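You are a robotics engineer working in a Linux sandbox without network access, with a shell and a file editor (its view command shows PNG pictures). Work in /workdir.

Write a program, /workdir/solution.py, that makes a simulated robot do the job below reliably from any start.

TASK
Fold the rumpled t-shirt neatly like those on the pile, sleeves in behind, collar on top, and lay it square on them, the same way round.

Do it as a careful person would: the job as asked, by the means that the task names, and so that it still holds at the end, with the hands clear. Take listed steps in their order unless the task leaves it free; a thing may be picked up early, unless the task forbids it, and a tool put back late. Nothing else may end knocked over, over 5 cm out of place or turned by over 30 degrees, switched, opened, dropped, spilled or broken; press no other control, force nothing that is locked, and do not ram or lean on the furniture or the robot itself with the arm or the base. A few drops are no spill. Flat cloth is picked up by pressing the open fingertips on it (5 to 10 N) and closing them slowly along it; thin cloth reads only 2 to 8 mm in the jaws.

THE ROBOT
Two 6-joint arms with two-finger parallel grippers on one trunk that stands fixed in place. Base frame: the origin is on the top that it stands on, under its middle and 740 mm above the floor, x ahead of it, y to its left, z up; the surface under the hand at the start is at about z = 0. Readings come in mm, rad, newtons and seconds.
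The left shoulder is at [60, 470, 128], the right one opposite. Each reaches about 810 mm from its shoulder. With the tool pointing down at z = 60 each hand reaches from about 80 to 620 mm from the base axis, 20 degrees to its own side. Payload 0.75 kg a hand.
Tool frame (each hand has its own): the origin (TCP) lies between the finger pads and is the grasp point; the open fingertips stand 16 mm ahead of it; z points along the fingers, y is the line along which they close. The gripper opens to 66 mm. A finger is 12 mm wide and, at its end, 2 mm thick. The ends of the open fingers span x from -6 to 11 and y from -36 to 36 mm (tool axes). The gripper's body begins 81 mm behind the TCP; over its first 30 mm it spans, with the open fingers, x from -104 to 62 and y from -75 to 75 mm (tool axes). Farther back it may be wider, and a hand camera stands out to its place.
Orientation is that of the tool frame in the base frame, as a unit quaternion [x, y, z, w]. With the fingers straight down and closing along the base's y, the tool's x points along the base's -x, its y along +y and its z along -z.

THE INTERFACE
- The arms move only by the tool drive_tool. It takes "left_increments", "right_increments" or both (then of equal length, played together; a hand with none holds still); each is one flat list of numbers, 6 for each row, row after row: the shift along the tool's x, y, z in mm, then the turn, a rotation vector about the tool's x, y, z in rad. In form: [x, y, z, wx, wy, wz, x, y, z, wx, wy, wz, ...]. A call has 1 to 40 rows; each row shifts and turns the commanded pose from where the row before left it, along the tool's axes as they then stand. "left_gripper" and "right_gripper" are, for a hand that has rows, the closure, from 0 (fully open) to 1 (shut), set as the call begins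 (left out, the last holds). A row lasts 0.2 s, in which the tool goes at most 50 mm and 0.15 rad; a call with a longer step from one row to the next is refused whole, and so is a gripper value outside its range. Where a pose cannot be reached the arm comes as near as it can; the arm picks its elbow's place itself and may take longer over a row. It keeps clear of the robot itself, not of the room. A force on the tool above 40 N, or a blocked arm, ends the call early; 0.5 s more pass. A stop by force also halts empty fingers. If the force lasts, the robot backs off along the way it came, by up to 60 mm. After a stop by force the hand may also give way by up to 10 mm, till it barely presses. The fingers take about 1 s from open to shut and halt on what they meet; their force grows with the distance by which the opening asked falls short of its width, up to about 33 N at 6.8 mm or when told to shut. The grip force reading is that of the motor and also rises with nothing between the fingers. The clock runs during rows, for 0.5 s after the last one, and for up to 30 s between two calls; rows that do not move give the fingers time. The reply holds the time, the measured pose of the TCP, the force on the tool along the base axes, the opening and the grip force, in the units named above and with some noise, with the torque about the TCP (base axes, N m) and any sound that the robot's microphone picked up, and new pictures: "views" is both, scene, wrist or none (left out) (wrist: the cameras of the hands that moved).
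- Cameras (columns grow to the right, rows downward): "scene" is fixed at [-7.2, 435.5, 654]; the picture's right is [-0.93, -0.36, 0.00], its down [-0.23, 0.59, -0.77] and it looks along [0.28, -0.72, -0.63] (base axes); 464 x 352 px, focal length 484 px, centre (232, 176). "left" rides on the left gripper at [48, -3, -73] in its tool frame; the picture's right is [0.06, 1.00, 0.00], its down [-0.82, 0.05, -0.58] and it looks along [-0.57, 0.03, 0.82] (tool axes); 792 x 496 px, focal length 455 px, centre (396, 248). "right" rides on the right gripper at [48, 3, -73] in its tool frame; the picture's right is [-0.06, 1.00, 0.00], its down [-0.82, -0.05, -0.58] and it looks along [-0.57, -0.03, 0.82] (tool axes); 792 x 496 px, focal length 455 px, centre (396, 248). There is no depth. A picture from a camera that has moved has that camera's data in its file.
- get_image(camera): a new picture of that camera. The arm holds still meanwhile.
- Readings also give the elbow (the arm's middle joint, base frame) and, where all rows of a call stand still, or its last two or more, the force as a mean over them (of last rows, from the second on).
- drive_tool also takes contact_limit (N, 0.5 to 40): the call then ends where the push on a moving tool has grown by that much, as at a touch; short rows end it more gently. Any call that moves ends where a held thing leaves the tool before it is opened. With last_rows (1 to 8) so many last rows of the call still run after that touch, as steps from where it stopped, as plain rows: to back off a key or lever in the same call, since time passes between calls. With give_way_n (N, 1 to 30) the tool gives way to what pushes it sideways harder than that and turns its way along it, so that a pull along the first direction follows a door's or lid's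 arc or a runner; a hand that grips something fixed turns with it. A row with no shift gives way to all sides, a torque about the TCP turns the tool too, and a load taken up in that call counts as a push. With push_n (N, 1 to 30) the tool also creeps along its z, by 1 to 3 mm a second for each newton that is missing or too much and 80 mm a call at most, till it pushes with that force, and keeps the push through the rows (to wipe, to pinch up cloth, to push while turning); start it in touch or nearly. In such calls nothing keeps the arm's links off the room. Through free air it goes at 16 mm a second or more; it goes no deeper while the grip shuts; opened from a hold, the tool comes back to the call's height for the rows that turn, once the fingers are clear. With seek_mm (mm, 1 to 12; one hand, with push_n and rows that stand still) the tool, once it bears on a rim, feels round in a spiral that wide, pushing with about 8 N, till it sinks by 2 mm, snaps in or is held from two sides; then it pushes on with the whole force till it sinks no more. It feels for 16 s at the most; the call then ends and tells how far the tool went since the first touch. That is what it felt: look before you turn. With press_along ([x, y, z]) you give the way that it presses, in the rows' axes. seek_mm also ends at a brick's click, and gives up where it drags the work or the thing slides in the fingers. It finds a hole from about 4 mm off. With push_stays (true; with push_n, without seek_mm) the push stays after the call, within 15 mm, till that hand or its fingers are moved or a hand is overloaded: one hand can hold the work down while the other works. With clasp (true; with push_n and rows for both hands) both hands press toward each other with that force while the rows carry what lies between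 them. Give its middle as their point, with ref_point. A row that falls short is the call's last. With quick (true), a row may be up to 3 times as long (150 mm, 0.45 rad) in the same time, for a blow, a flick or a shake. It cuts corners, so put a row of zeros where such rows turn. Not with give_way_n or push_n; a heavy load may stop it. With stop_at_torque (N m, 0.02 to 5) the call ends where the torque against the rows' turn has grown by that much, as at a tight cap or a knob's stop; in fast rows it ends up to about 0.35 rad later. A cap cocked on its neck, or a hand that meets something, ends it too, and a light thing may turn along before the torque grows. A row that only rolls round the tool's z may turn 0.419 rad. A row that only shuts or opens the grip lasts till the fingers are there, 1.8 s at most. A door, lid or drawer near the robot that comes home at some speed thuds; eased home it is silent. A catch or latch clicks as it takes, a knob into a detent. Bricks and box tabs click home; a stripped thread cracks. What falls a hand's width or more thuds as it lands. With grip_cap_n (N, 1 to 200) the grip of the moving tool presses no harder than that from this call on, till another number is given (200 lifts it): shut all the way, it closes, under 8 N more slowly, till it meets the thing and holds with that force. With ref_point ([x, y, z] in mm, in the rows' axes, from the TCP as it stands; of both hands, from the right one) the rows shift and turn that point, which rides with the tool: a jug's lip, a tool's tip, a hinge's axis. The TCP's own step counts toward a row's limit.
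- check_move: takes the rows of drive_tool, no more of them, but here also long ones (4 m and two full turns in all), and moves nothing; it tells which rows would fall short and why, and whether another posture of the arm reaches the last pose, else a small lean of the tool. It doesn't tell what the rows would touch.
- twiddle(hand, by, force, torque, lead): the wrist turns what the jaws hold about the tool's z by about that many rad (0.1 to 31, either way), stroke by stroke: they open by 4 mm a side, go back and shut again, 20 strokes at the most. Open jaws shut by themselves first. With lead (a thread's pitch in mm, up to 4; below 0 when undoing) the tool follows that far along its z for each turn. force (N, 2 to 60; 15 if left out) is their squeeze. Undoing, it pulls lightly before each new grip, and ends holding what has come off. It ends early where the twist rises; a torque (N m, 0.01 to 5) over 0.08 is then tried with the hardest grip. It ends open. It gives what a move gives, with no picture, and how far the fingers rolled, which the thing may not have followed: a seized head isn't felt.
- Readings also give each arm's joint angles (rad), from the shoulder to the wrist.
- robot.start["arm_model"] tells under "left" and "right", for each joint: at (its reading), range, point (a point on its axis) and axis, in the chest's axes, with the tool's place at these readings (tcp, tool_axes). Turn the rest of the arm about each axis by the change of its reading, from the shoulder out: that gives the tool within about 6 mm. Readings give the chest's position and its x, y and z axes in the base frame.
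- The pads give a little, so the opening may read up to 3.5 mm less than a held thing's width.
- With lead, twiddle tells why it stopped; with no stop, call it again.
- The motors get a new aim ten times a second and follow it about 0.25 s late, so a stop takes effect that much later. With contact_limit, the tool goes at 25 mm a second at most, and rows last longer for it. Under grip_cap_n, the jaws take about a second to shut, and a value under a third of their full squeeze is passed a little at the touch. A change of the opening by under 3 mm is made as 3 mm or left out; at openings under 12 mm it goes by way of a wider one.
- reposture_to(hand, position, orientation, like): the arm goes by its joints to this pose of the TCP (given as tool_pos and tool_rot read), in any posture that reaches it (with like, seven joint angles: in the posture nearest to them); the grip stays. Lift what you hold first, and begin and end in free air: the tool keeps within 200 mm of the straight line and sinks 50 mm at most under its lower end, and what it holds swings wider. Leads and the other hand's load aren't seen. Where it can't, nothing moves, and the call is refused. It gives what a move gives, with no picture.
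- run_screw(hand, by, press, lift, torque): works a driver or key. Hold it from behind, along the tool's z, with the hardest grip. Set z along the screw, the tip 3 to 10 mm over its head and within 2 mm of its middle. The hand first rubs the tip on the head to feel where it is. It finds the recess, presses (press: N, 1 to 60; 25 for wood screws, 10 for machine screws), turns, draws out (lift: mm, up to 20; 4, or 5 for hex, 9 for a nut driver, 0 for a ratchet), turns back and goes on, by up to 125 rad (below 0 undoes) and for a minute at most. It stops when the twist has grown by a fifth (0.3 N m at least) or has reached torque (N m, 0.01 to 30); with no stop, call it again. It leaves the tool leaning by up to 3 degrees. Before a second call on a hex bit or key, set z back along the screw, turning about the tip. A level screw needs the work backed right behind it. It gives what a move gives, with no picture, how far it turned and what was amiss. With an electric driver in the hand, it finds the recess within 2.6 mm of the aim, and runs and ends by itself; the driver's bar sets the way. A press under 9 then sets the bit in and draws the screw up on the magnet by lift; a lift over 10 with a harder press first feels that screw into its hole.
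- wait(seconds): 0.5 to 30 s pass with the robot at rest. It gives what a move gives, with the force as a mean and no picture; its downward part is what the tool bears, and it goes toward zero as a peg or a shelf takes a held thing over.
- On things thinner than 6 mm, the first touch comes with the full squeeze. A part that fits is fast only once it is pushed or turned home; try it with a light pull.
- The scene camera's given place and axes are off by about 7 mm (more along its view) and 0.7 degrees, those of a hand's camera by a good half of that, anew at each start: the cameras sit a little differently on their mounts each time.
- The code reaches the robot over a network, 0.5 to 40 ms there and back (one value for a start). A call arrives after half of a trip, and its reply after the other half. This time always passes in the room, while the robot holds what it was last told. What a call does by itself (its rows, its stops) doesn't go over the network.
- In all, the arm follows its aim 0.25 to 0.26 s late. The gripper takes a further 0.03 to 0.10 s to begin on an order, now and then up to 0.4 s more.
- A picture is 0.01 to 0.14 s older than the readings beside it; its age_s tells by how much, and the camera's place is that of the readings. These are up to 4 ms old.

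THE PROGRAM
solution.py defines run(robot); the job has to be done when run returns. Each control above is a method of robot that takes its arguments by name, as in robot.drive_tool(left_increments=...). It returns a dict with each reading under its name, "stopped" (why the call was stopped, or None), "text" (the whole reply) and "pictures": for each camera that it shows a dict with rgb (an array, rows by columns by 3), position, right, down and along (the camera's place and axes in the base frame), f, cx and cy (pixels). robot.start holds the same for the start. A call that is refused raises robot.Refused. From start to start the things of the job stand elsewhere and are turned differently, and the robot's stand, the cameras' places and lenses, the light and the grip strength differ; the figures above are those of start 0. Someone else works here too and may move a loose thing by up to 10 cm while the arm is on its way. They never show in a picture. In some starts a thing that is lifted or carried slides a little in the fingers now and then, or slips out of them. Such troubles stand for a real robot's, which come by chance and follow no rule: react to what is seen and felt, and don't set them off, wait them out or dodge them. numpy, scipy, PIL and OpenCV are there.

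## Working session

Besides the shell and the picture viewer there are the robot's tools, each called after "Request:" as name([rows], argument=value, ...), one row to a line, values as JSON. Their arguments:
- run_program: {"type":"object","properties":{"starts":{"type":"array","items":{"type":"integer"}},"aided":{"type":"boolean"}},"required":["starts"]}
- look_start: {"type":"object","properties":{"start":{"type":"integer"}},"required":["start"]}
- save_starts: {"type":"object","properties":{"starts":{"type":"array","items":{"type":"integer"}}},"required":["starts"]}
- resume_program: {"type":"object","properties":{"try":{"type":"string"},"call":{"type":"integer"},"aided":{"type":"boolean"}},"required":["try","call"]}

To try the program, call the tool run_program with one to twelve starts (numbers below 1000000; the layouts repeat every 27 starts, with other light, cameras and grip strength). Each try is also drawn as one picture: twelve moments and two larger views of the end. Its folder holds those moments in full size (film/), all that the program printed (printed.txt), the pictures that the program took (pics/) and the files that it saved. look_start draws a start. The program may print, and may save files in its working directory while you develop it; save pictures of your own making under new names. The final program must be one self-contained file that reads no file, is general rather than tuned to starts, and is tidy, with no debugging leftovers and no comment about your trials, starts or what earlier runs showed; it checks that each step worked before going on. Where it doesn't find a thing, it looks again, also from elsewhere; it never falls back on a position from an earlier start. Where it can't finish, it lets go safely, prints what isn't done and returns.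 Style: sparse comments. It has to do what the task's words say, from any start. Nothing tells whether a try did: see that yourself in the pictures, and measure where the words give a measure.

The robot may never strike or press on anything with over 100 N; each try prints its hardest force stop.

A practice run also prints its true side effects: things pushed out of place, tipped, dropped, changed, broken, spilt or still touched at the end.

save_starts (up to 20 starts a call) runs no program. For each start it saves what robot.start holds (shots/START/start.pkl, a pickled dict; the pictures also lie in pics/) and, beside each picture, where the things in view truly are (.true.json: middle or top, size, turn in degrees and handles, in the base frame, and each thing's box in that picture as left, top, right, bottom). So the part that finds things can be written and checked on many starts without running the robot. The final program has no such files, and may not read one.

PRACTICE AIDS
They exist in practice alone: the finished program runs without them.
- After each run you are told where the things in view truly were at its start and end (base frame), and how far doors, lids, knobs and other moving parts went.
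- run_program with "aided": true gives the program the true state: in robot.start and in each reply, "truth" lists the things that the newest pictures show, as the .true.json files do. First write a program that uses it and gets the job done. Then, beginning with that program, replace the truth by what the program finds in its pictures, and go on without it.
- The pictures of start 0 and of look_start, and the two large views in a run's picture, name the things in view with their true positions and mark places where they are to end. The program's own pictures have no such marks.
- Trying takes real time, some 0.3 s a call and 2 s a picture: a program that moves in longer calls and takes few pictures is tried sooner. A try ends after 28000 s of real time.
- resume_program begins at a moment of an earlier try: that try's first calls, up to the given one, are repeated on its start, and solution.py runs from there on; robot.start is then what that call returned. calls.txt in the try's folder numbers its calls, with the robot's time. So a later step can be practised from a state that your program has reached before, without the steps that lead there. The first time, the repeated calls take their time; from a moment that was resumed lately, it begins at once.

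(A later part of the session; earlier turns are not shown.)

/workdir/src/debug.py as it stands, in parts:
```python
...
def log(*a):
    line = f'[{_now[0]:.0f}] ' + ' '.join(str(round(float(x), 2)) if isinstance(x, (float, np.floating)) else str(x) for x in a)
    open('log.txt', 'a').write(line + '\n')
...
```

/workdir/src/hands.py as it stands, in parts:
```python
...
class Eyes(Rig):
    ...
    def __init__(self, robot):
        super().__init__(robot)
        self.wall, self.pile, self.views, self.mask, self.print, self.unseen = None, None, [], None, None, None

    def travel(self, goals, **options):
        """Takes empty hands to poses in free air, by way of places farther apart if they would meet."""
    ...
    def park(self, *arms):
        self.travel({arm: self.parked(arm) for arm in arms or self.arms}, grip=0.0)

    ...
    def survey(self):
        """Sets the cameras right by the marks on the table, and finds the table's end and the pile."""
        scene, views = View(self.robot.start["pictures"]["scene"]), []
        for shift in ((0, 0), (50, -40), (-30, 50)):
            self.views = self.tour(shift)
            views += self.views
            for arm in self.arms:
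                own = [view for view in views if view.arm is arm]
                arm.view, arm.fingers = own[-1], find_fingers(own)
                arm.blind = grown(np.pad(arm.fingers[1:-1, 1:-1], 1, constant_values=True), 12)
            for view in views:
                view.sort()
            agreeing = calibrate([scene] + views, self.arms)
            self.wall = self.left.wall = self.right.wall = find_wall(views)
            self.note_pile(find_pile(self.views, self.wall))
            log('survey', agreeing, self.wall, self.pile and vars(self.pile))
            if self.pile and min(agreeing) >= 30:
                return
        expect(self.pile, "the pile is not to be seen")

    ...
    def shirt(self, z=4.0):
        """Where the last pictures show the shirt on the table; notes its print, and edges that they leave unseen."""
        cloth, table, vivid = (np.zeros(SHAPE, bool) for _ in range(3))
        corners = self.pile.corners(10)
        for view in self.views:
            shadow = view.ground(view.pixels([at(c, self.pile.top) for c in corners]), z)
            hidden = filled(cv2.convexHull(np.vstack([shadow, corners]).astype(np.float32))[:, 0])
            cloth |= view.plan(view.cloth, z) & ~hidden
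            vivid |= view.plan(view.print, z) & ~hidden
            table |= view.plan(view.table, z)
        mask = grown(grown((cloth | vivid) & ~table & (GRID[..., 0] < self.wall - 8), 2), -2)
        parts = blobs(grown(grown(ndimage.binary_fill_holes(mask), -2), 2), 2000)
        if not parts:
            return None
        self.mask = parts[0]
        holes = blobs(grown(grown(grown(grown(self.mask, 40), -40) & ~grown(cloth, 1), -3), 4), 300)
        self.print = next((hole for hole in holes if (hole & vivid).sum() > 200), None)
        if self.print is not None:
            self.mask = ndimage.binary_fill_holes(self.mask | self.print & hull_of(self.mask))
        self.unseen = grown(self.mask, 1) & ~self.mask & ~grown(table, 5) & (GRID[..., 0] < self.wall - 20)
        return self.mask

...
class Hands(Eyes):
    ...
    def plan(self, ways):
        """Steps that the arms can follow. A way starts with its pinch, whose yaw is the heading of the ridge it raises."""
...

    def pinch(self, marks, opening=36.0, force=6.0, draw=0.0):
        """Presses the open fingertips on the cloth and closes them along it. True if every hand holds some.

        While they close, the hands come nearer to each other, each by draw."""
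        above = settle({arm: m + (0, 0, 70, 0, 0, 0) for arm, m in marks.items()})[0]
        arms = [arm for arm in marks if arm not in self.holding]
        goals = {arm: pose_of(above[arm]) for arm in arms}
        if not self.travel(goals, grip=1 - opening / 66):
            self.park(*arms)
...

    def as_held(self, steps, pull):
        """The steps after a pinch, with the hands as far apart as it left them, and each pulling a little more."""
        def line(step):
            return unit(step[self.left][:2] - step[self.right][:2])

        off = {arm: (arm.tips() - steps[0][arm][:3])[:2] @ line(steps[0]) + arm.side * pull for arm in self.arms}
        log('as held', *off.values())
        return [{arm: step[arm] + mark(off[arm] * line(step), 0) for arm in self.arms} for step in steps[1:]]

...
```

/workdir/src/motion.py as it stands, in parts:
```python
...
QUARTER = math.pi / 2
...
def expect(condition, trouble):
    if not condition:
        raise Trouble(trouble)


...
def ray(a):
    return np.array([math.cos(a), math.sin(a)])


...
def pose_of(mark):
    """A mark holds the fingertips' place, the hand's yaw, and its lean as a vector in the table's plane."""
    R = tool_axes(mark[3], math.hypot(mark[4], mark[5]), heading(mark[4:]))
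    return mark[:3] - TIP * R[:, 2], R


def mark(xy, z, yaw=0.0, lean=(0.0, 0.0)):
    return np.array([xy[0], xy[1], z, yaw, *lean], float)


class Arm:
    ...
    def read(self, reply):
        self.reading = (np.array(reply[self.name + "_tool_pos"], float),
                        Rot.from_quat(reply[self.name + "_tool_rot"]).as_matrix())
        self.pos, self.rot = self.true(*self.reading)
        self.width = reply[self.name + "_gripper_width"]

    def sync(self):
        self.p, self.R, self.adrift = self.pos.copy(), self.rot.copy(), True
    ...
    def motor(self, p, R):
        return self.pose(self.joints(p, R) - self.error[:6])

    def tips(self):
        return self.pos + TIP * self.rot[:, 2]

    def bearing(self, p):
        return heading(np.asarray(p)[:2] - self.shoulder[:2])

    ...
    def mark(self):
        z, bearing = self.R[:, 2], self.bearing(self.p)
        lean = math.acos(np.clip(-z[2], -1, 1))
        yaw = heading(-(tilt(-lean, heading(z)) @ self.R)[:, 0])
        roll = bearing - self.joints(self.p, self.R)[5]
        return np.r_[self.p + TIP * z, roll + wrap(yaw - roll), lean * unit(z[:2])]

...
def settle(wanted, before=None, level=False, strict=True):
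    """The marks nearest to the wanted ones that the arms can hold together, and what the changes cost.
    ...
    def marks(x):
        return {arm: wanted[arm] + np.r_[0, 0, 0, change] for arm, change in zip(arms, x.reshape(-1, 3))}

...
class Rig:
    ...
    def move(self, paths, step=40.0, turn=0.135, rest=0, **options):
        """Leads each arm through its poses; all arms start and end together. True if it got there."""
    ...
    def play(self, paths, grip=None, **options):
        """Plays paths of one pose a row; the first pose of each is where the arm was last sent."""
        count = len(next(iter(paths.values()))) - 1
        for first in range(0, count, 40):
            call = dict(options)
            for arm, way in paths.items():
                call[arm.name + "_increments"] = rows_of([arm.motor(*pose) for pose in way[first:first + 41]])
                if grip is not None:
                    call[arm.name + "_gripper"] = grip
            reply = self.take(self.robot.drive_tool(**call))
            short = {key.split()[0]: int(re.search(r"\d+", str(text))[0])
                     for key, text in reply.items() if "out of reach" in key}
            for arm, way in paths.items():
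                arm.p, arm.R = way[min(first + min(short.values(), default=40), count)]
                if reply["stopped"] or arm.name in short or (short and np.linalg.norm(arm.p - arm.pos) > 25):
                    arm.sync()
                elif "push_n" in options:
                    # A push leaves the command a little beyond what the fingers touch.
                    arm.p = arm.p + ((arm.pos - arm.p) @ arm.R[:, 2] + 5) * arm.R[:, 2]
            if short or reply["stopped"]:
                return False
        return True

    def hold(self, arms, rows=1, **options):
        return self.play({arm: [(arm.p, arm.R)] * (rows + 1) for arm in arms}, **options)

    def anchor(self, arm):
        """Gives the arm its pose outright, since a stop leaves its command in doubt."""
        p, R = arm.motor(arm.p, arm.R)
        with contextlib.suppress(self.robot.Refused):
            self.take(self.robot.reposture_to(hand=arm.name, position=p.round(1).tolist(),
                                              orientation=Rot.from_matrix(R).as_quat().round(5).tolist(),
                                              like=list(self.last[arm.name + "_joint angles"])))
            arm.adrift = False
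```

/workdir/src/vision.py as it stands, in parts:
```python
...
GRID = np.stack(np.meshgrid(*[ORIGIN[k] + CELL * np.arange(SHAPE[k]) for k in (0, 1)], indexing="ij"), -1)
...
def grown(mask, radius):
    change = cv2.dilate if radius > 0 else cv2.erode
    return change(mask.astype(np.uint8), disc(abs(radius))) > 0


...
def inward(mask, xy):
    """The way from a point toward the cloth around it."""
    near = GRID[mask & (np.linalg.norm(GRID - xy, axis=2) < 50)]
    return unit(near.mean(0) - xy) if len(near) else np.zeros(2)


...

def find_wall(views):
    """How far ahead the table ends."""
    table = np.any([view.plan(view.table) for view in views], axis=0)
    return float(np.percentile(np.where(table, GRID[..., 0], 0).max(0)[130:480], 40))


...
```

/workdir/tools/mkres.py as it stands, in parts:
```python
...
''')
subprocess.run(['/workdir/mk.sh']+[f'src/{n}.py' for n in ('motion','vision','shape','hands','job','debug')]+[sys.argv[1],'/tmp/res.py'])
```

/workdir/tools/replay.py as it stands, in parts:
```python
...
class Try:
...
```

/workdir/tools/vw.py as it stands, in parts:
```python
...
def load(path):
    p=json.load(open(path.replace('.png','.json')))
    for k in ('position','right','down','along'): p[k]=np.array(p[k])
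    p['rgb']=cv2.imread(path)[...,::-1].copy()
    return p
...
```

View /workdir/view/a.png

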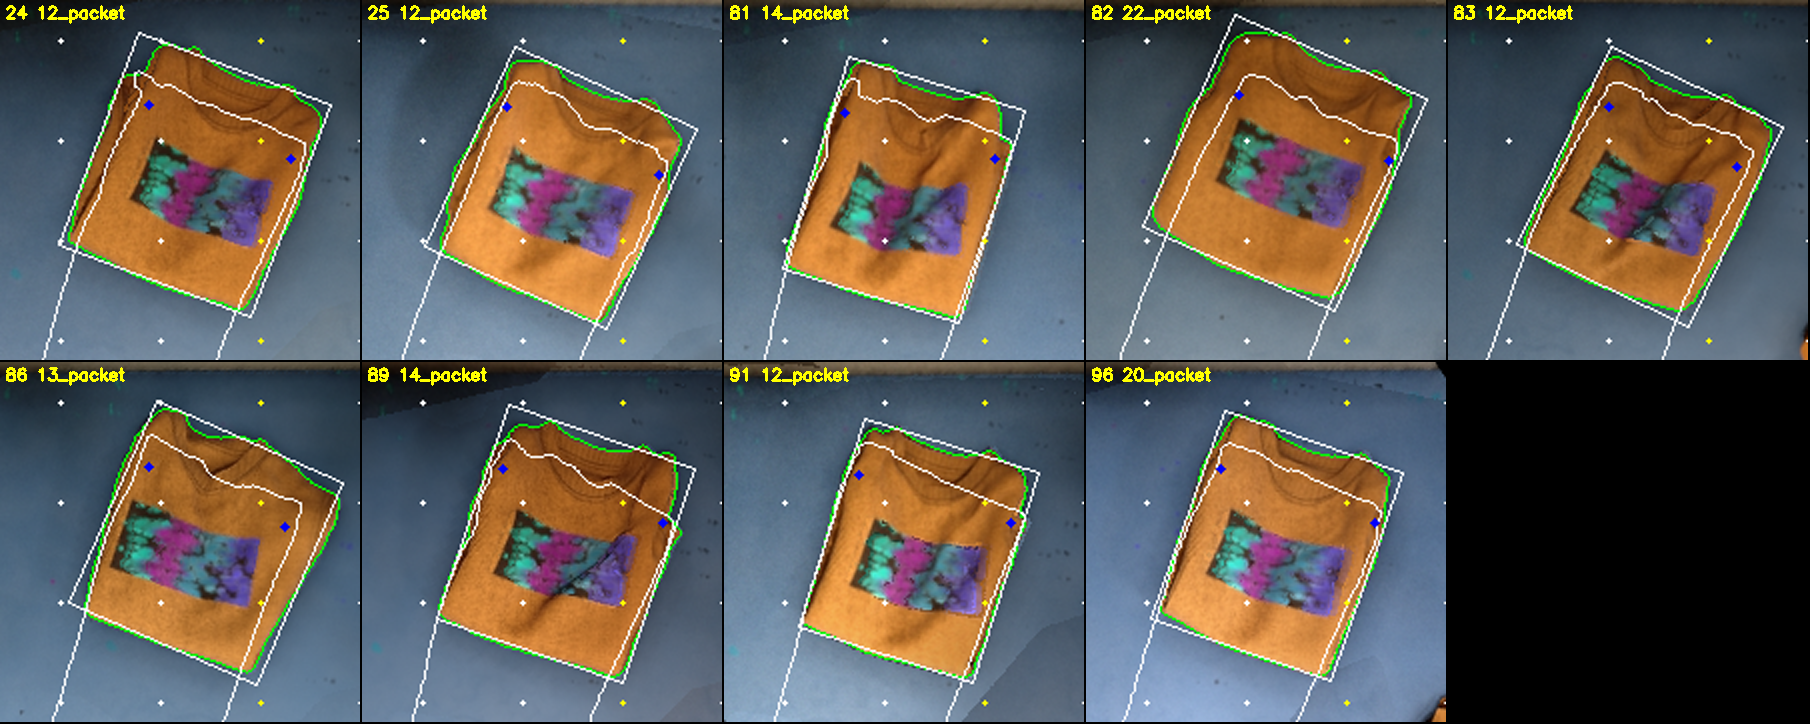

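```bash
cd /workdir && cat tools/tl2.py; python3 tools/tl2.py 028 24 83 96 | cut -c1-200 | tail -50; grep truth runs/028_start83/log.txt | tail -4 | cut -c1-400; ls runs/028_start83 runs/028_start83/film; cat runs/028_start83/printed.txt | head -20
```

```text
"""true corners relative to the neck, in the frame of the strip/packet/pile, at the strip, packet and pile log lines"""
import sys,re,numpy as np
for s in sys.argv[2:]:
    last=None; print('==',s)
    for l in open(f'/workdir/runs/{sys.argv[1]}_start{s}/log.txt'):
        if 'truth' in l: last=l
        m=re.match(r'\[\d+\] (strip|packet) (\S+) (\S+) (\S+)',l); k=re.match(r'\[\d+\] (pile) \[(.*?)\] (\S+) (\S+) (\S+)',l)
        if not(m or k): continue
        yaw=float(m[4] if m else k[3]); own=np.array(eval(re.search(r'truth (\[\[.*?\]\])',last)[1])); neck=np.array(eval(re.search(r'neck (\[.*?\])',last)[1]))
        cs=np.array(eval(re.search(r"'corners': (\[\[.*?\]\])",last)[1])); R=np.array([[np.cos(yaw),-np.sin(yaw)],[np.sin(yaw),np.cos(yaw)]])
        f=lambda P:' '.join('(%d,%d,%d)'%(*((p[:2]-neck[:2])@R),p[2]) for p in P)
        extra='neck in pile (%d,%d)'%tuple((neck[:2]-np.array(k[2].split(),float))@R) if k else ''
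        print((m or k)[1],m and '%.0fx%.0f'%(float(m[2]),float(m[3])) or '','own',f(own),'| outline',f(cs),'top',re.search(r'top (\S+)',last)[1],extra)
== 24
strip 423x169 own (-420,-73,21) (-418,24,15) (-92,-64,16) (-98,68,28) | outline (-2,-77,5) (-1,77,8) (-418,84,15) (-414,-82,17) top 34.0 
strip 423x174 own (-418,-89,22) (-406,21,22) (-85,-73,15) (-102,58,26) | outline (3,-79,6) (3,63,5) (-409,81,13) (-412,-99,20) top 34.0 
packet 226x205 own (-38,109,11) (-43,-25,13) (-140,-37,9) (-120,50,8) | outline (-217,100,26) (-221,-85,19) (-6,-85,9) (-4,82,23) top 51.0 
pile  own (-43,105,43) (-41,-22,50) (-143,-40,50) (-138,50,46) | outline (-5,87,45) (-219,101,60) (-210,-94,53) (-9,-83,44) top 89.0 neck in pile (105,-16)
== 83
strip 427x168 own (-412,-74,26) (-417,5,20) (-76,-68,16) (-96,60,28) | outline (0,-80,6) (-5,80,10) (-421,71,3) (-415,-95,2) top 31.0 
strip 419x169 own (-414,-42,25) (-398,4,28) (-59,-55,9) (-100,59,27) | outline (1,-80,7) (-12,80,9) (-409,74,10) (-419,-89,2) top 31.0 
packet 220x189 own (-29,36,22) (-26,-21,16) (-71,-70,8) (-131,38,9) | outline (-211,68,15) (-194,-102,17) (1,-99,14) (-6,66,29) top 58.0 
pile  own (-21,36,63) (-30,-21,52) (-63,-69,59) (-127,31,52) | outline (3,64,55) (-205,58,52) (-177,-113,52) (19,-85,51) top 89.0 neck in pile (98,18)
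== 96
strip 426x168 own (-412,-67,33) (-409,13,16) (-74,-69,11) (-99,67,21) | outline (-3,-79,6) (0,80,7) (-416,75,10) (-415,-82,10) top 33.0 
strip 422x173 own (-398,-59,31) (-396,19,14) (-58,-74,9) (-91,55,20) | outline (10,-78,8) (11,71,6) (-400,74,10) (-408,-92,11) top 32.0 
packet 220x190 own (-41,47,19) (-39,-25,12) (-148,-29,9) (-135,60,9) | outline (-205,88,9) (-214,-88,19) (-6,-82,14) (-4,81,30) top 51.0 
pile  own (-37,51,54) (-43,-22,54) (-159,-33,51) (-143,78,50) | outline (-3,86,56) (-202,100,50) (-221,-76,65) (-8,-84,56) top 90.0 neck in pile (111,-5)
[260]     truth [[293, -127, 63], [307, -184, 52], [295, -240, 59], [197, -172, 52]] neck [327.0, -152.0, 43.0] open 0.26 top 89.0 {'corners': [[304.0, -92.0, 54.0], [115.0, -176.0, 52.0], [206.0, -324.0, 52.0], [379.0, -224.0, 52.0]]}
[262]     truth [[293, -127, 63], [307, -184, 52], [295, -240, 59], [197, -171, 52]] neck [327.0, -152.0, 43.0] open 0.26 top 89.0 {'corners': [[306.0, -91.0, 55.0], [115.0, -176.0, 52.0], [206.0, -324.0, 52.0], [378.0, -224.0, 51.0]]}
[266]     truth [[293, -127, 63], [307, -184, 52], [295, -240, 59], [197, -171, 52]] neck [327.0, -152.0, 43.0] open 0.26 top 89.0 {'corners': [[306.0, -91.0, 55.0], [115.0, -176.0, 52.0], [206.0, -324.0, 52.0], [378.0, -224.0, 51.0]]}
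[269]     truth [[293, -127, 63], [307, -184, 52], [295, -240, 59], [197, -171, 52]] neck [327.0, -152.0, 43.0] open 0.26 top 89.0 {'corners': [[306.0, -91.0, 55.0], [115.0, -176.0, 52.0], [206.0, -324.0, 52.0], [378.0, -224.0, 51.0]]}
runs/028_start83:
calls.txt
d00_look.png
d01_tip.png
d02_laid.png
d03_look.png
d04_side.png
d05_look.png
d06_shoulder.png
d07_look.png
d08_line.png
d09_half.png
d10_strip.png
d11_turned.png
d12_packet.png
d13_done.png
film
film.png
log.txt
m00_look.png
m01_tip.png
m02_laid.png
m03_look.png
m05_look.png
m07_look.png
m08_line.png
m09_half.png
m10_strip.png
m11_turned.png
m12_packet.png
pics
printed.txt
solution.py
state.pkl

runs/028_start83/film:
00_0s.png
01_23s.png
02_46s.png
03_67s.png
04_91s.png
05_111s.png
06_125s.png
07_157s.png
08_188s.png
09_219s.png
10_252s.png
11_269s.png
```

```bash
cd /workdir && python3 - <<'E'
import cv2,numpy as np
ims=[]
for s in (83,86,89,91):
    im=cv2.imread(f'runs/028_start{s}/film.png'); print(im.shape); ims.append(im)
cv2.imwrite('view/a.png',ims[0])
E
```

```text
(1000, 1280, 3)
(1000, 1280, 3)
(1000, 1280, 3)
(1000, 1280, 3)
```

View /workdir/view/a.png

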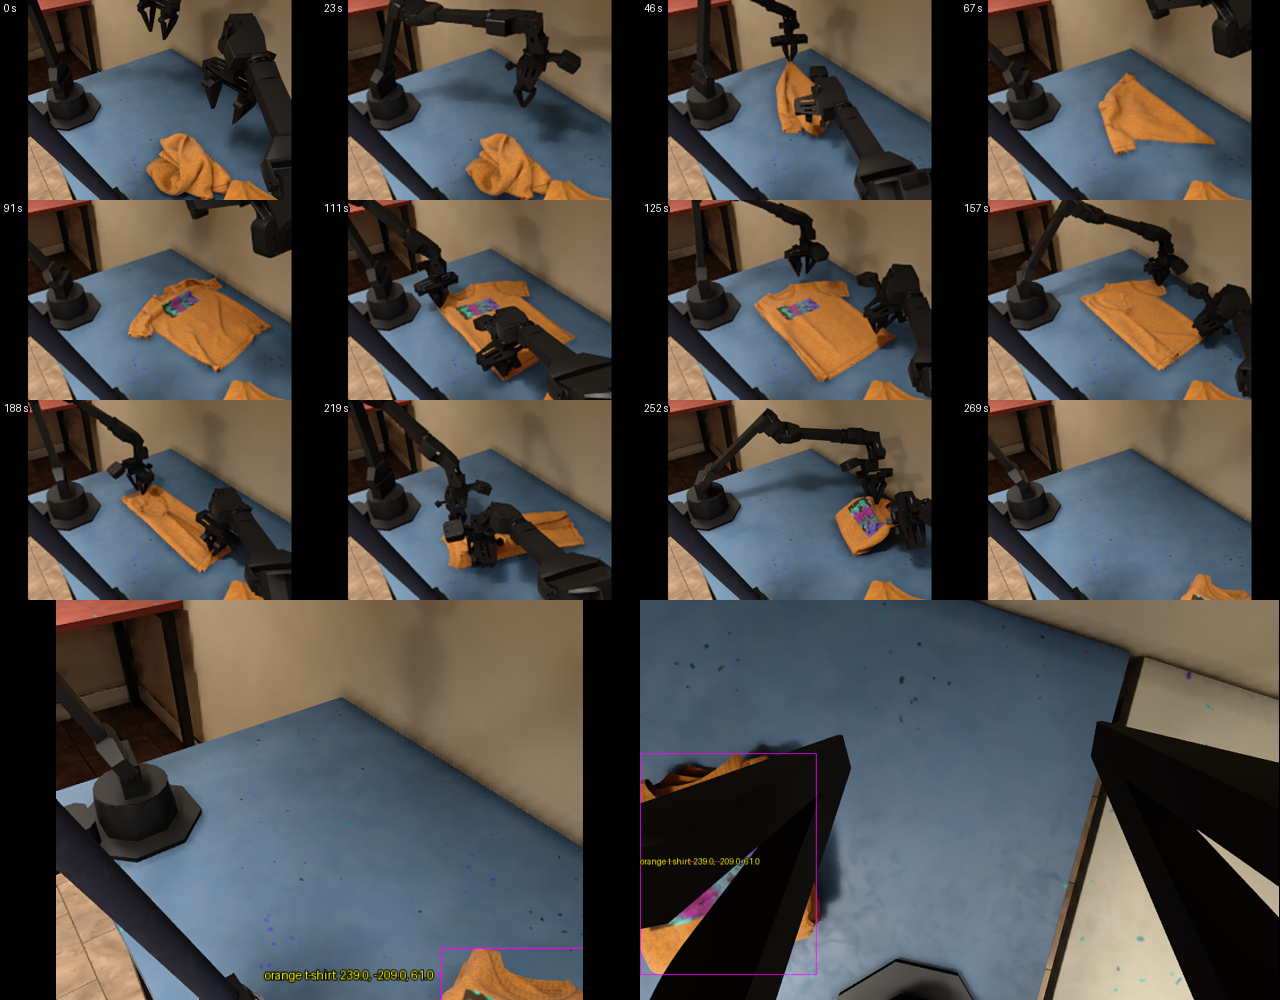

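```bash
cd /workdir && for s in 24 25 26 81 82 83 84 86 88 89 91 96; do echo -n "$s: "; grep -h -E "\] (layout|VARY)" runs/028_start$s/log.txt | cut -d' ' -f2- | tr '\n' ' '; echo; done; python3 tools/tl2.py 028 24 25 81 82 83 86 89 91 96 | grep -E "==|^packet|^pile" | sed -e 's/own.*| outline//' | cut -c1-160
```

```text
24: layout 24 VARY draw 0 VARY pull 0 
25: layout 25 VARY draw 14 VARY pull 0 
26: layout 26 VARY draw 0 VARY pull 4 
81: layout 0 VARY draw 0 VARY pull 0 
82: layout 7 VARY draw 14 VARY pull 4 
83: layout 18 VARY draw 0 VARY pull 4 
84: layout 7 
86: layout 20 VARY draw 0 VARY pull 0 
88: layout 19 VARY draw 14 VARY pull 4 
89: layout 24 VARY draw 0 VARY pull 0 
91: layout 18 VARY draw 0 VARY pull 4 
96: layout 19 VARY draw 14 VARY pull 4 
== 24
packet 226x205  (-217,100,26) (-221,-85,19) (-6,-85,9) (-4,82,23) top 51.0 
pile   (-5,87,45) (-219,101,60) (-210,-94,53) (-9,-83,44) top 89.0 neck in pile (105,-16)
== 25
packet 221x199  (-211,75,21) (-212,-98,19) (-9,-96,9) (-16,80,31) top 53.0 
pile   (7,89,49) (-171,114,67) (-190,-66,52) (13,-84,54) top 96.0 neck in pile (89,11)
== 81
packet 222x184  (-213,81,14) (-209,-96,13) (0,-65,25) (-11,72,36) top 57.0 
pile   (-15,79,64) (-219,61,53) (-194,-117,53) (11,-63,66) top 90.0 neck in pile (111,17)
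== 82
packet 233x219  (-147,84,6) (-147,-20,25) (69,-70,27) (83,142,2) top 48.0 
packet 232x210  (-212,97,17) (-214,-99,21) (-4,-93,23) (-12,93,9) top 51.0 
pile   (-11,85,44) (-206,111,54) (-209,-106,59) (-7,-93,46) top 93.0 neck in pile (122,10)
== 83
packet 220x189  (-211,68,15) (-194,-102,17) (1,-99,14) (-6,66,29) top 58.0 
pile   (3,64,55) (-205,58,52) (-177,-113,52) (19,-85,51) top 89.0 neck in pile (98,18)
== 86
packet 220x203  (-221,54,25) (-208,-117,6) (-6,-123,7) (-3,66,19) top 41.0 
pile   (-6,66,42) (-218,43,59) (-197,-130,53) (-1,-126,51) top 85.0 neck in pile (107,28)
== 89
packet 227x197  (-212,97,17) (-212,-92,13) (7,-75,26) (-10,84,17) top 49.0 
pile   (-216,71,59) (-202,-123,54) (13,-76,59) (-15,85,52) top 90.0 neck in pile (105,7)
== 91
packet 219x183  (-205,90,15) (-214,-83,10) (-8,-81,14) (-6,76,26) top 51.0 
pile   (-15,81,56) (-221,73,58) (-205,-107,58) (-6,-83,54) top 86.0 neck in pile (112,6)
== 96
packet 220x190  (-205,88,9) (-214,-88,19) (-6,-82,14) (-4,81,30) top 51.0 
pile   (-3,86,56) (-202,100,50) (-221,-76,65) (-8,-84,56) top 90.0 neck in pile (111,-5)
```

```bash
cd /workdir && for s in 24 25 81 82 83 86 89 91 96; do echo "== $s $(grep -h '\] pile \[' runs/028_start$s/log.txt | tail -1 | cut -c1-70)"; awk '/\] along/{p=1} p&&/(lay from|touch|shut|as held|\] at)/{print} /\] pile \[/{p=0}' runs/028_start$s/log.txt | sed -e 's/array//g' -e 's/  */ /g' -e 's/^\[[0-9]*\]//' | tr '\n' ';' | cut -c1-400; echo; done
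```

```text
== 24 [241] pile [ 116.75406334 -223.84553466] 0.05 220.4 179.0 40.0
 lay from -89.02 to 49.66; touch [ 5. -2. -3.] [-0. -5. -2.]; shut (([ 0., -10., -5.]), 6.6) (([-0., 1., 0.]), 5.5); as held -9.28 0.62; at [ -4. -5. -32.] [ -4. -7. -34.]; at [ 4. -2. -16.] [ 2. -5. -13.]; at [ 0. -3. -20.] [-1. -5. -6.];

== 25 [235] pile [ 174.16403556 -216.04651899] 0.37 219.0 180.0 37.0
 lay from -86.27 to 51.52; touch [-2. 3. -3.] [-5. 3. -5.]; shut (([-7., -9., -2.]), 4.6) (([ 2., 19., -2.]), 4.0); as held -11.3 17.77; at [ -3. 2. -36.] [ -9. -0. -33.]; at [ 3. -2. -22.] [-1. -1. -9.]; at [ -0. 1. -17.] [-5. -2. -6.];

== 81 [270] pile [ 168.09148266 -274.24651804] -0.11 218.0 180.0 37.0
 lay from -86.93 to 55.93; touch [-11. -3. -9.] [-5. 9. -3.]; shut (([-14., -14., -8.]), 8.4) (([-2., 16., -2.]), 6.5); as held -17.47 14.77; at [-14. -3. -25.] [ -7. 7. -37.]; at [-13. 9. -7.] [ 2. 7. -7.]; at [-18. 3. 1.] [-2. 9. -4.];

== 82 [421] pile [ 187.91009296 -200.01765825] 0.32 222.8 183.0 37.0
 lay from -91.81 to 44.73; touch [ 8. 7. -6.] [ 6. 5. -7.]; shut (([ 2., -13., -5.]), 4.4) (([13., 20., -4.]), 6.4); as held -6.85 19.23; at [ 2. 5. -36.] [ 2. 1. -35.]; at [ 12. 5. -17.] [ 6. 5. -8.]; at [ 7. 7. -21.] [ 3. 4. -6.];

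== 83 [266] pile [ 243.29053684 -206.33728237] 0.39 218.4 178.0 37.0
 lay from -86.05 to 55.05; touch [-15. -7. -5.] [-0. 11. -4.]; shut (([-14., -9., -6.]), 10.2) (([ 2., 13., -3.]), 7.5); as held -10.35 8.41; at [-21. -8. -32.] [ -4. 5. -31.]; at [-12. 0. -10.] [-1. 12. -4.]; at [-18. -4. -4.] [-6. 8. -1.];

== 86 [289] pile [ 278.43669459 -334.86341366] 0.05 217.4 177.0 37.0
 lay from -86.07 to 46.04; touch [ 2. -4. -3.] [-1. 2. -4.]; shut (([ -2., -13., -1.]), 8.1) (([ 1., 6., -5.]), 9.0); as held -12.82 6.05; at [ -2. -5. -30.] [ -4. -1. -33.]; at [ 0. 0. -11.] [ 1. -0. -7.]; at [-5. -2. -5.] [-0. 1. -4.];

== 89 [272] pile [ 304.33856469 -289.88907551] -0.49 219.4 178.1 34.0
 lay from -89.52 to 50.68; touch [-4. 0. -2.] [ 1. 4. -5.]; shut (([ -6., -10., -2.]), 6.8) (([ 2., 11., -2.]), 9.0); as held -11.97 10.92; at [ -4. -1. -31.] [ 1. 2. -34.]; at [ -4. 1. -11.] [ 0. 5. -8.]; at [ -8. -2. -10.] [-2. 4. -5.];

== 91 [263] pile [ 265.33168281 -269.58128008] 0.35 218.4 180.73 37.0
 lay from -85.69 to 53.72; touch [-11. -10. -7.] [ 2. 2. -5.]; shut (([-14., -21., -7.]), 7.6) (([ 2., 7., -2.]), 6.1); as held -20.18 3.52; at [-12. -11. -25.] [ -1. -0. -35.]; at [-12. 2. -15.] [ 2. 2. -8.]; at [-18. -4. -17.] [ 0. 1. -5.];

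== 96 [336] pile [ 210.09741792 -180.50958046] 0.39 220.0 178.0 37.0
 lay from -85.87 to 53.54; touch [-1. 3. -3.] [-0. -1. -6.]; shut (([ -5., -11., -0.]), 5.1) (([ 6., 14., -4.]), 5.2); as held -7.81 11.1; at [ -3. 0. -32.] [ -4. -2. -33.]; at [ 1. 5. -12.] [ 1. -0. -6.]; at [-3. 4. -7.] [-3. -2. -4.];
```

```bash
cd /workdir && cat > /tmp/t.py <<'E'
exec(open('/workdir/tools/replay.py').read())
import re
for s in sys.argv[1:]:
    T=Try(f'028_start{s}'); print('==',s)
    for l in open(T.dir+'/log.txt'):
        m=re.search(r'#(\d+) n(\d+)',l)
        if not m: continue
        n=int(m[1]); out=''
        for a in T.job.arms:
            k=re.search(a.name[0].upper()+r'(\[.*?\]) w([\d.]+)',l)
            if k and n in T.st['states']:
                p,R=a.motor(*T.st['states'][n][a.name]); r=np.array(eval(k[1]))-p; b=a.bearing(p)
                out+=f" {a.name[0]} z{p[2]:4.0f} rad{r[:2]@ray(b):4.0f} tan{r[:2]@ray(b+QUARTER):4.0f} dz{r[2]:4.0f} w{float(k[2]):3.0f} |"
        if int(m[2])>8: print(n,m[2],out)
E
python3 /tmp/t.py 83 89 | cut -c1-110
```

```text
== 83
3 12  l z 398 rad  15 tan  -3 dz  -8 w 66 | r z 404 rad   3 tan  -3 dz -10 w 66 |
8 16  l z 284 rad  11 tan  -1 dz  -3 w 66 | r z 202 rad  -7 tan  -6 dz  -7 w 66 |
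10 13  r z 484 rad   7 tan   0 dz -12 w 66 |
16 37  l z  55 rad  -7 tan  -4 dz  -0 w  4 |
18 12  r z  89 rad  -3 tan  -2 dz -11 w 36 |
23 22  l z  32 rad  -5 tan  -5 dz  -0 w  4 | r z  31 rad  -3 tan   2 dz  -9 w  2 |
26 16  l z 495 rad   8 tan   0 dz  -3 w 66 | r z 505 rad  13 tan  -2 dz -18 w 66 |
27 13  l z  90 rad   2 tan  -1 dz   5 w 36 | r z  89 rad  -2 tan   2 dz -10 w 36 |
32 34  l z  22 rad  -5 tan  -1 dz   0 w  3 | r z  26 rad  -1 tan   4 dz  -3 w  3 |
35 19  l z 495 rad   2 tan  -4 dz  -4 w 66 | r z 505 rad  11 tan  -1 dz -17 w 66 |
36 15  l z  89 rad  -2 tan  -1 dz   4 w 36 | r z  88 rad  -1 tan   2 dz  -4 w 36 |
41 32  l z  25 rad  -5 tan  -3 dz   1 w  3 | r z  25 rad   1 tan  -5 dz  -3 w  3 |
44 16  l z 495 rad   1 tan  -3 dz  -2 w 66 | r z 505 rad  13 tan   2 dz -16 w 66 |
45 9  l z 398 rad   0 tan  -4 dz  -4 w 66 | r z 503 rad   7 tan   1 dz   1 w 66 |
46 15  l z  90 rad  -5 tan  -5 dz -10 w 36 | r z  88 rad  -4 tan   3 dz  -4 w 36 |
51 29  l z  24 rad  -5 tan  -4 dz   2 w  3 | r z  25 rad   1 tan  -4 dz  -1 w  3 |
54 19  l z 495 rad   1 tan  -5 dz  -2 w 66 | r z 505 rad  15 tan  -0 dz -15 w 66 |
55 17  l z  91 rad  -9 tan  -8 dz  -2 w 32 | r z  88 rad  -3 tan   1 dz  -5 w 32 |
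60 17  l z  52 rad  -3 tan  -6 dz   6 w  2 | r z  43 rad  -3 tan  -2 dz -19 w  4 |
63 19  l z 497 rad  -4 tan  -6 dz   0 w 66 | r z 506 rad  15 tan  -0 dz -19 w 66 |
64 23  l z  89 rad  -6 tan  -5 dz   5 w 36 | r z  88 rad   1 tan   2 dz  -2 w 36 |
82 12  l z  29 rad  -6 tan -11 dz  -0 w  1 | r z  29 rad   0 tan   8 dz   0 w  3 |
85 17  l z 498 rad  -3 tan -12 dz   0 w 66 | r z 505 rad  13 tan  -0 dz  -8 w 66 |
86 20  l z  95 rad  -6 tan -14 dz   0 w 42 | r z  92 rad  -1 tan   0 dz  -0 w 42 |
91 18  l z 174 rad -10 tan -16 dz  -4 w  3 | r z 169 rad  -0 tan   7 dz -10 w  4 |
95 10  l z 399 rad   6 tan -15 dz -25 w 66 | r z 503 rad  12 tan   2 dz  -5 w 66 |
97 25  l z  98 rad -10 tan -17 dz  -5 w 48 | r z  96 rad  -0 tan   6 dz -12 w 48 |
103 18  l z 227 rad  -2 tan -11 dz -10 w  9 | r z 221 rad   9 tan   8 dz  -3 w  6 |
104 11  l z  81 rad  -2 tan -17 dz  -4 w  9 | r z  78 rad   1 tan  10 dz  -1 w  6 |
107 20  l z 399 rad   8 tan -15 dz -30 w 66 | r z 503 rad  15 tan   5 dz  -9 w 66 |
== 89
3 12  l z 403 rad  -1 tan   4 dz -17 w 66 | r z 401 rad   4 tan   5 dz  -7 w 66 |
8 16  l z 281 rad  -6 tan   3 dz   0 w 66 | r z 201 rad  -3 tan   3 dz  -5 w 66 |
10 13  r z 481 rad   9 tan   2 dz -12 w 66 |
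16 37  l z  50 rad  -7 tan  -1 dz  -2 w  4 |
23 22  l z  27 rad -10 tan  -4 dz  -2 w  4 | r z  27 rad  -8 tan   1 dz  -7 w  3 |
27 21  l z  85 rad   0 tan  -1 dz  -4 w 36 | r z  86 rad  -5 tan  -1 dz  -9 w 36 |
32 35  l z  21 rad  -5 tan  -2 dz   1 w  3 | r z  21 rad  -8 tan  -0 dz  -2 w  2 |
35 18  l z 504 rad  13 tan  -3 dz  -6 w 66 | r z 500 rad   7 tan  -3 dz -14 w 66 |
37 14  l z  84 rad   1 tan  -6 dz   4 w 36 | r z  79 rad  -3 tan  -2 dz  -9 w 36 |
42 29  l z  21 rad  -6 tan  -7 dz   2 w  4 | r z  20 rad  -9 tan   4 dz  -1 w  2 |
45 16  l z 504 rad  11 tan  -1 dz  -9 w 66 | r z 500 rad   8 tan  -5 dz -14 w 66 |
47 15  l z  86 rad   1 tan  -4 dz   2 w 36 | r z  85 rad   0 tan   0 dz  -0 w 36 |
53 29  l z  23 rad  -0 tan  -4 dz   2 w  4 | r z  22 rad  -1 tan  -7 dz  -5 w  3 |
56 16  l z 504 rad   2 tan  -3 dz   0 w 66 | r z 500 rad  13 tan  -0 dz -19 w 66 |
58 9  l z  85 rad  -5 tan  -6 dz  -6 w 36 | r z  84 rad  -7 tan  -6 dz  -3 w 36 |
63 27  l z  22 rad  -5 tan  -2 dz   4 w  3 | r z  24 rad  -0 tan  -6 dz  -6 w  3 |
67 16  l z  84 rad  -2 tan  -3 dz   6 w 32 | r z  83 rad  -5 tan  -4 dz  -9 w 32 |
72 16  l z  45 rad  -4 tan  -3 dz   5 w  4 | r z  43 rad  -4 tan  -7 dz -23 w  2 |
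75 19  l z 503 rad  -1 tan  -3 dz   1 w 66 | r z 500 rad  12 tan  -5 dz -19 w 66 |
76 22  l z  86 rad  -3 tan  -3 dz  -2 w 36 | r z  85 rad  -3 tan  -2 dz  -6 w 36 |
81 12  l z  25 rad  -5 tan  -2 dz   4 w  2 | r z  23 rad  -1 tan   0 dz  -1 w  2 |
84 19  l z 503 rad  -4 tan  -3 dz  -1 w 66 | r z 500 rad  -2 tan  -1 dz  -1 w 66 |
85 20  l z  92 rad  -4 tan  -5 dz   3 w 42 | r z  88 rad  -5 tan  -3 dz  -3 w 42 |
90 18  l z 166 rad  -6 tan  -5 dz  -4 w  3 | r z 165 rad  -0 tan   2 dz -14 w  4 |
94 10  l z 504 rad  11 tan  -5 dz -20 w 66 | r z 501 rad   8 tan   3 dz -17 w 66 |
96 24  l z  92 rad  -5 tan  -1 dz  -9 w 48 | r z  93 rad  -3 tan   2 dz -14 w 48 |
102 15  l z 221 rad  -3 tan  -4 dz -11 w  6 | r z 221 rad   5 tan   4 dz  -8 w  8 |
103 10  l z  75 rad  -2 tan  -8 dz -11 w  6 | r z  75 rad  -0 tan   5 dz  -4 w  8 |
106 23  l z 504 rad  14 tan  -1 dz -20 w 66 | r z 501 rad   5 tan   3 dz  -9 w 66 |
```

```bash
cd /workdir && awk '/\] along/{p=1} p{print} /\] pile \[/{if(p)exit}' runs/028_start89/log.txt | grep -v truth | sed -e 's/array//g' -e 's/  */ /g' | cut -c1-170; python3 - <<'E'
import pickle,numpy as np
st=pickle.load(open('/workdir/runs/028_start89/state.pkl','rb'))
for n in range(96,106):
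    if n in st['states']: print(n,[np.round(st['states'][n][a][0]) for a in ('left','right')],[np.round(st['states'][n][a][1][:,2],2) for a in ('left','right')])
E
```

```text
[245] along 50.68 outer 98.87 -101.65 lower 93.84 -95.26
[245] lay from -89.52 to 50.68
[251] #96 n24 L[532, 117, 83] w48.0 Fz-3.1 R[479, -45, 79] w48.0 Fz-2.0 
[252] #97 n2 L[534, 115, 28] w48.0 Fz3.0 R[482, -43, 26] w48.0 Fz3.4 
[254] #98 n5 L[534, 114, 20] w48.2 Fz17.9 R[484, -40, 18] w48.1 Fz9.7 
[254] #99 n2 L[534, 114, 20] w48.2 Fz14.9 R[484, -40, 18] w48.4 Fz11.2 
[254] touch [-4. 0. -2.] [ 1. 4. -5.]
[256] #100 n2 L[531, 104, 20] w6.8 Fz16.0 R[485, -33, 20] w9.0 Fz10.8 
[256] shut (([ -6., -10., -2.]), 6.8) (([ 2., 11., -2.]), 9.0)
[256] as held -11.97 10.92
[258] #101 n5 L[516, 115, 81] w5.9 Fz-0.9 R[464, -30, 76] w8.2 Fz-1.6 
[258] at [ -4. -1. -31.] [ 1. 2. -34.]
[262] #102 n15 L[257, -178, 210] w5.8 Fz-3.6 R[191, -320, 213] w8.2 Fz3.3 
[262] at [ -4. 1. -11.] [ 0. 5. -8.]
[264] #103 n10 L[370, -242, 64] w5.8 Fz4.2 R[306, -385, 71] w8.2 Fz4.0 
[264] at [ -8. -2. -10.] [-2. 4. -5.]
[265] #104 n1 L[368, -245, 67] w39.4 Fz2.7 R[307, -386, 70] w40.2 Fz3.0 
[266] #105 n3 L[362, -203, 122] w39.8 Fz-4.6 R[289, -413, 164] w40.1 Fz-6.1 
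[272] #106 n23 L[212, -22, 484] w65.8 Fz-5.4 R[284, -227, 492] w66.0 Fz2.4 
[272] pile [ 304.33856469 -289.88907551] -0.49 219.4 178.1 34.0
96 [array([534., 122.,  94.]), array([479., -42.,  94.])] [array([ 0.  , -0.18, -0.98]), array([ 0.07,  0.16, -0.98])]
97 [array([535., 123.,  33.]), array([479., -43.,  33.])] [array([-0.05, -0.14, -0.99]), array([ 0.05,  0.14, -0.99])]
98 [array([534., 120.,  17.]), array([480., -40.,  14.])] [array([-0.05, -0.14, -0.99]), array([ 0.05,  0.14, -0.99])]
99 [array([534., 120.,  17.]), array([480., -40.,  14.])] [array([-0.05, -0.14, -0.99]), array([ 0.05,  0.14, -0.99])]
100 [array([534., 120.,  15.]), array([479., -40.,  15.])] [array([-0.05, -0.14, -0.99]), array([ 0.05,  0.14, -0.99])]
101 [array([515., 123., 113.]), array([461., -32., 112.])] [array([-0.27, -0.53, -0.81]), array([ 0.21,  0.61, -0.76])]
102 [array([ 262., -174.,  219.]), array([ 187., -321.,  222.])] [array([-0.21, -0.73, -0.65]), array([ 0.26,  0.56, -0.79])]
103 [array([ 379., -237.,   73.]), array([ 310., -388.,   78.])] [array([ 0.24, -0.88, -0.41]), array([ 0.3 ,  0.57, -0.76])]
104 [array([ 379., -237.,   73.]), array([ 310., -388.,   78.])] [array([ 0.24, -0.88, -0.41]), array([ 0.3 ,  0.57, -0.76])]
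105 [array([ 368., -198.,  161.]), array([ 296., -413.,  183.])] [array([ 0.24, -0.88, -0.41]), array([ 0.3 ,  0.57, -0.76])]
```

```bash
cd /workdir && cp -r src src_028 && python3 - <<'E'
import re
def sub(f,a,b,n=1):
    s=open(f).read(); assert s.count(a)>=1,(f,a); 
    assert n==0 or s.count(a)==n,(f,a,s.count(a))
    open(f,'w').write(s.replace(a,b))
M,V,S,H,J=[f'src/{n}.py' for n in ('motion','vision','shape','hands','job')]
sub(M,'''        self.width = reply[self.name + "_gripper_width"]
''','''        self.width = reply[self.name + "_gripper_width"]
        self.force = abs(reply[self.name + "_force"][2])
''')
sub(M,'''    def bearing(self, p):''','''    def loaded(self):
        return 0.6 < self.width < 20

    def bearing(self, p):''')
sub(M,'''                    arm.p = arm.p + ((arm.pos - arm.p) @ arm.R[:, 2] + 5) * arm.R[:, 2]
''','''                    arm.p, arm.adrift = arm.p + ((arm.pos - arm.p) @ arm.R[:, 2] + 5) * arm.R[:, 2], True
''')
sub(M,'since a stop leaves its command in doubt','since a stop or a push leaves its command in doubt')
sub(V,'''def find_wall(views):
    """How far ahead the table ends."""
    table = np.any([view.plan(view.table) for view in views], axis=0)
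    return float(np.percentile(np.where(table, GRID[..., 0], 0).max(0)[130:480], 40))
''','''def find_table(views):
    """Where the table ends ahead, to the left and to the right."""
    table = np.any([view.plan(view.table) for view in views], axis=0)
    ahead = np.percentile(np.where(table, GRID[..., 0], 0).max(0)[130:480], 40)
    left, right = (k * np.percentile(np.where(table, k * GRID[..., 1], 0).max(1)[70:300], 70) for k in (1, -1))
    return float(ahead), float(left), float(right)
''')
sub(H,'''        self.wall, self.pile, self.views, self.mask, self.print, self.unseen = None, None, [], None, None, None
''','''        self.wall = self.left_end = self.right_end = self.pile = None
        self.views, self.mask, self.print, self.unseen = [], None, None, None
''')
sub(H,'''            self.wall = self.left.wall = self.right.wall = find_wall(views)
''','''            self.wall, self.left_end, self.right_end = find_table(views)
            self.left.wall = self.right.wall = self.wall
''')
sub(H,"log('survey', agreeing, self.wall,","log('survey', agreeing, self.wall, self.left_end, self.right_end,")
sub(H,'min(agreeing) >= 30','min(agreeing) >= 80')
sub(H,'''        mask = grown(grown((cloth | vivid) & ~table & (GRID[..., 0] < self.wall - 8), 2), -2)
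''','''        within = (GRID[..., 0] < self.wall - 8) & (GRID[..., 1] < self.left_end - 4) & (GRID[..., 1] > self.right_end + 4)
        mask = grown(grown((cloth | vivid) & ~table & within, 2), -2)
''')
sub(H,'''~grown(table, 5) & (GRID[..., 0] < self.wall - 20)''','''~grown(table, 5) & grown(within, -6)''')
s=open(H).read()
a=s.index('    def pinch(self'); b=s.index('    def as_held')
s=s[:a]+'''    def press(self, arms, push):
        """Lets the fingertips sink till they rest on the cloth with about that force."""
        for rows in (5, 2, 3, 3, 3):
            heights = [arm.pos[2] for arm in arms]
            self.hold(arms, rows, push_n=push)
            if rows < 5 and all(z - arm.pos[2] < 1.5 and arm.force < push + 10 for z, arm in zip(heights, arms)):
                return

    def pinch(self, marks, opening=36.0, force=6.0):
        """Presses the open fingertips on the cloth and closes them along it. True if every hand holds some."""
        above = settle({arm: m + (0, 0, 70, 0, 0, 0) for arm, m in marks.items()})[0]
        arms = [arm for arm in marks if arm not in self.holding]
        goals = {arm: pose_of(above[arm]) for arm in arms}
        if not self.travel(goals, grip=1 - opening / 66):
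            self.park(*arms)
            expect(self.travel(goals, grip=1 - opening / 66), "the hands cannot get over the shirt")
        self.holding += arms
        for inset, push in ((0, force), (7, 10), (15, 10)):
            if inset:
                log('missed', [arm.name for arm in arms])
                self.hold(arms, 1, grip=1 - opening / 66)
                self.move({arm: [(arm.p - 35 * arm.R[:, 2], arm.R)] for arm in arms}, step=35)
            poses = {arm: pose_of(marks[arm] + mark(inset * inward(self.mask, marks[arm][:2]), 0)) for arm in arms}
            self.move({arm: [(p - 9 * R[:, 2], R)] for arm, (p, R) in poses.items()}, step=35)
            self.press(arms, push)
            log('touch', *[np.round(arm.tips() - marks[arm][:3]) for arm in arms])
            self.hold(arms, 2, grip=1.0, push_n=push)
            log('shut', *[(np.round(arm.tips() - marks[arm][:3]), arm.width) for arm in arms])
            arms = [arm for arm in arms if not arm.loaded()]
            if not arms:
                break
        return self.holds()

    def holds(self):
        return all(arm.loaded() for arm in self.holding)

'''+s[b:]
open(H,'w').write(s)
E
git diff --no-index --stat src_028 src | tail -1; grep -n "self.move({arm: \[(arm.p - 35" -B2 -A2 src_028/hands.py
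```

```text
260-            if inset:
261-                log('missed', [arm.name for arm in arms])
262:                self.move({arm: [(arm.p - 35 * arm.R[:, 2], arm.R)] for arm in arms}, step=35)
263-                self.hold(arms, 1, grip=1 - opening / 66)
264-            poses = {arm: pose_of(marks[arm] + mark(inset * inward(self.mask, marks[arm][:2]), 0)) for arm in arms}bash: git: command not found
```

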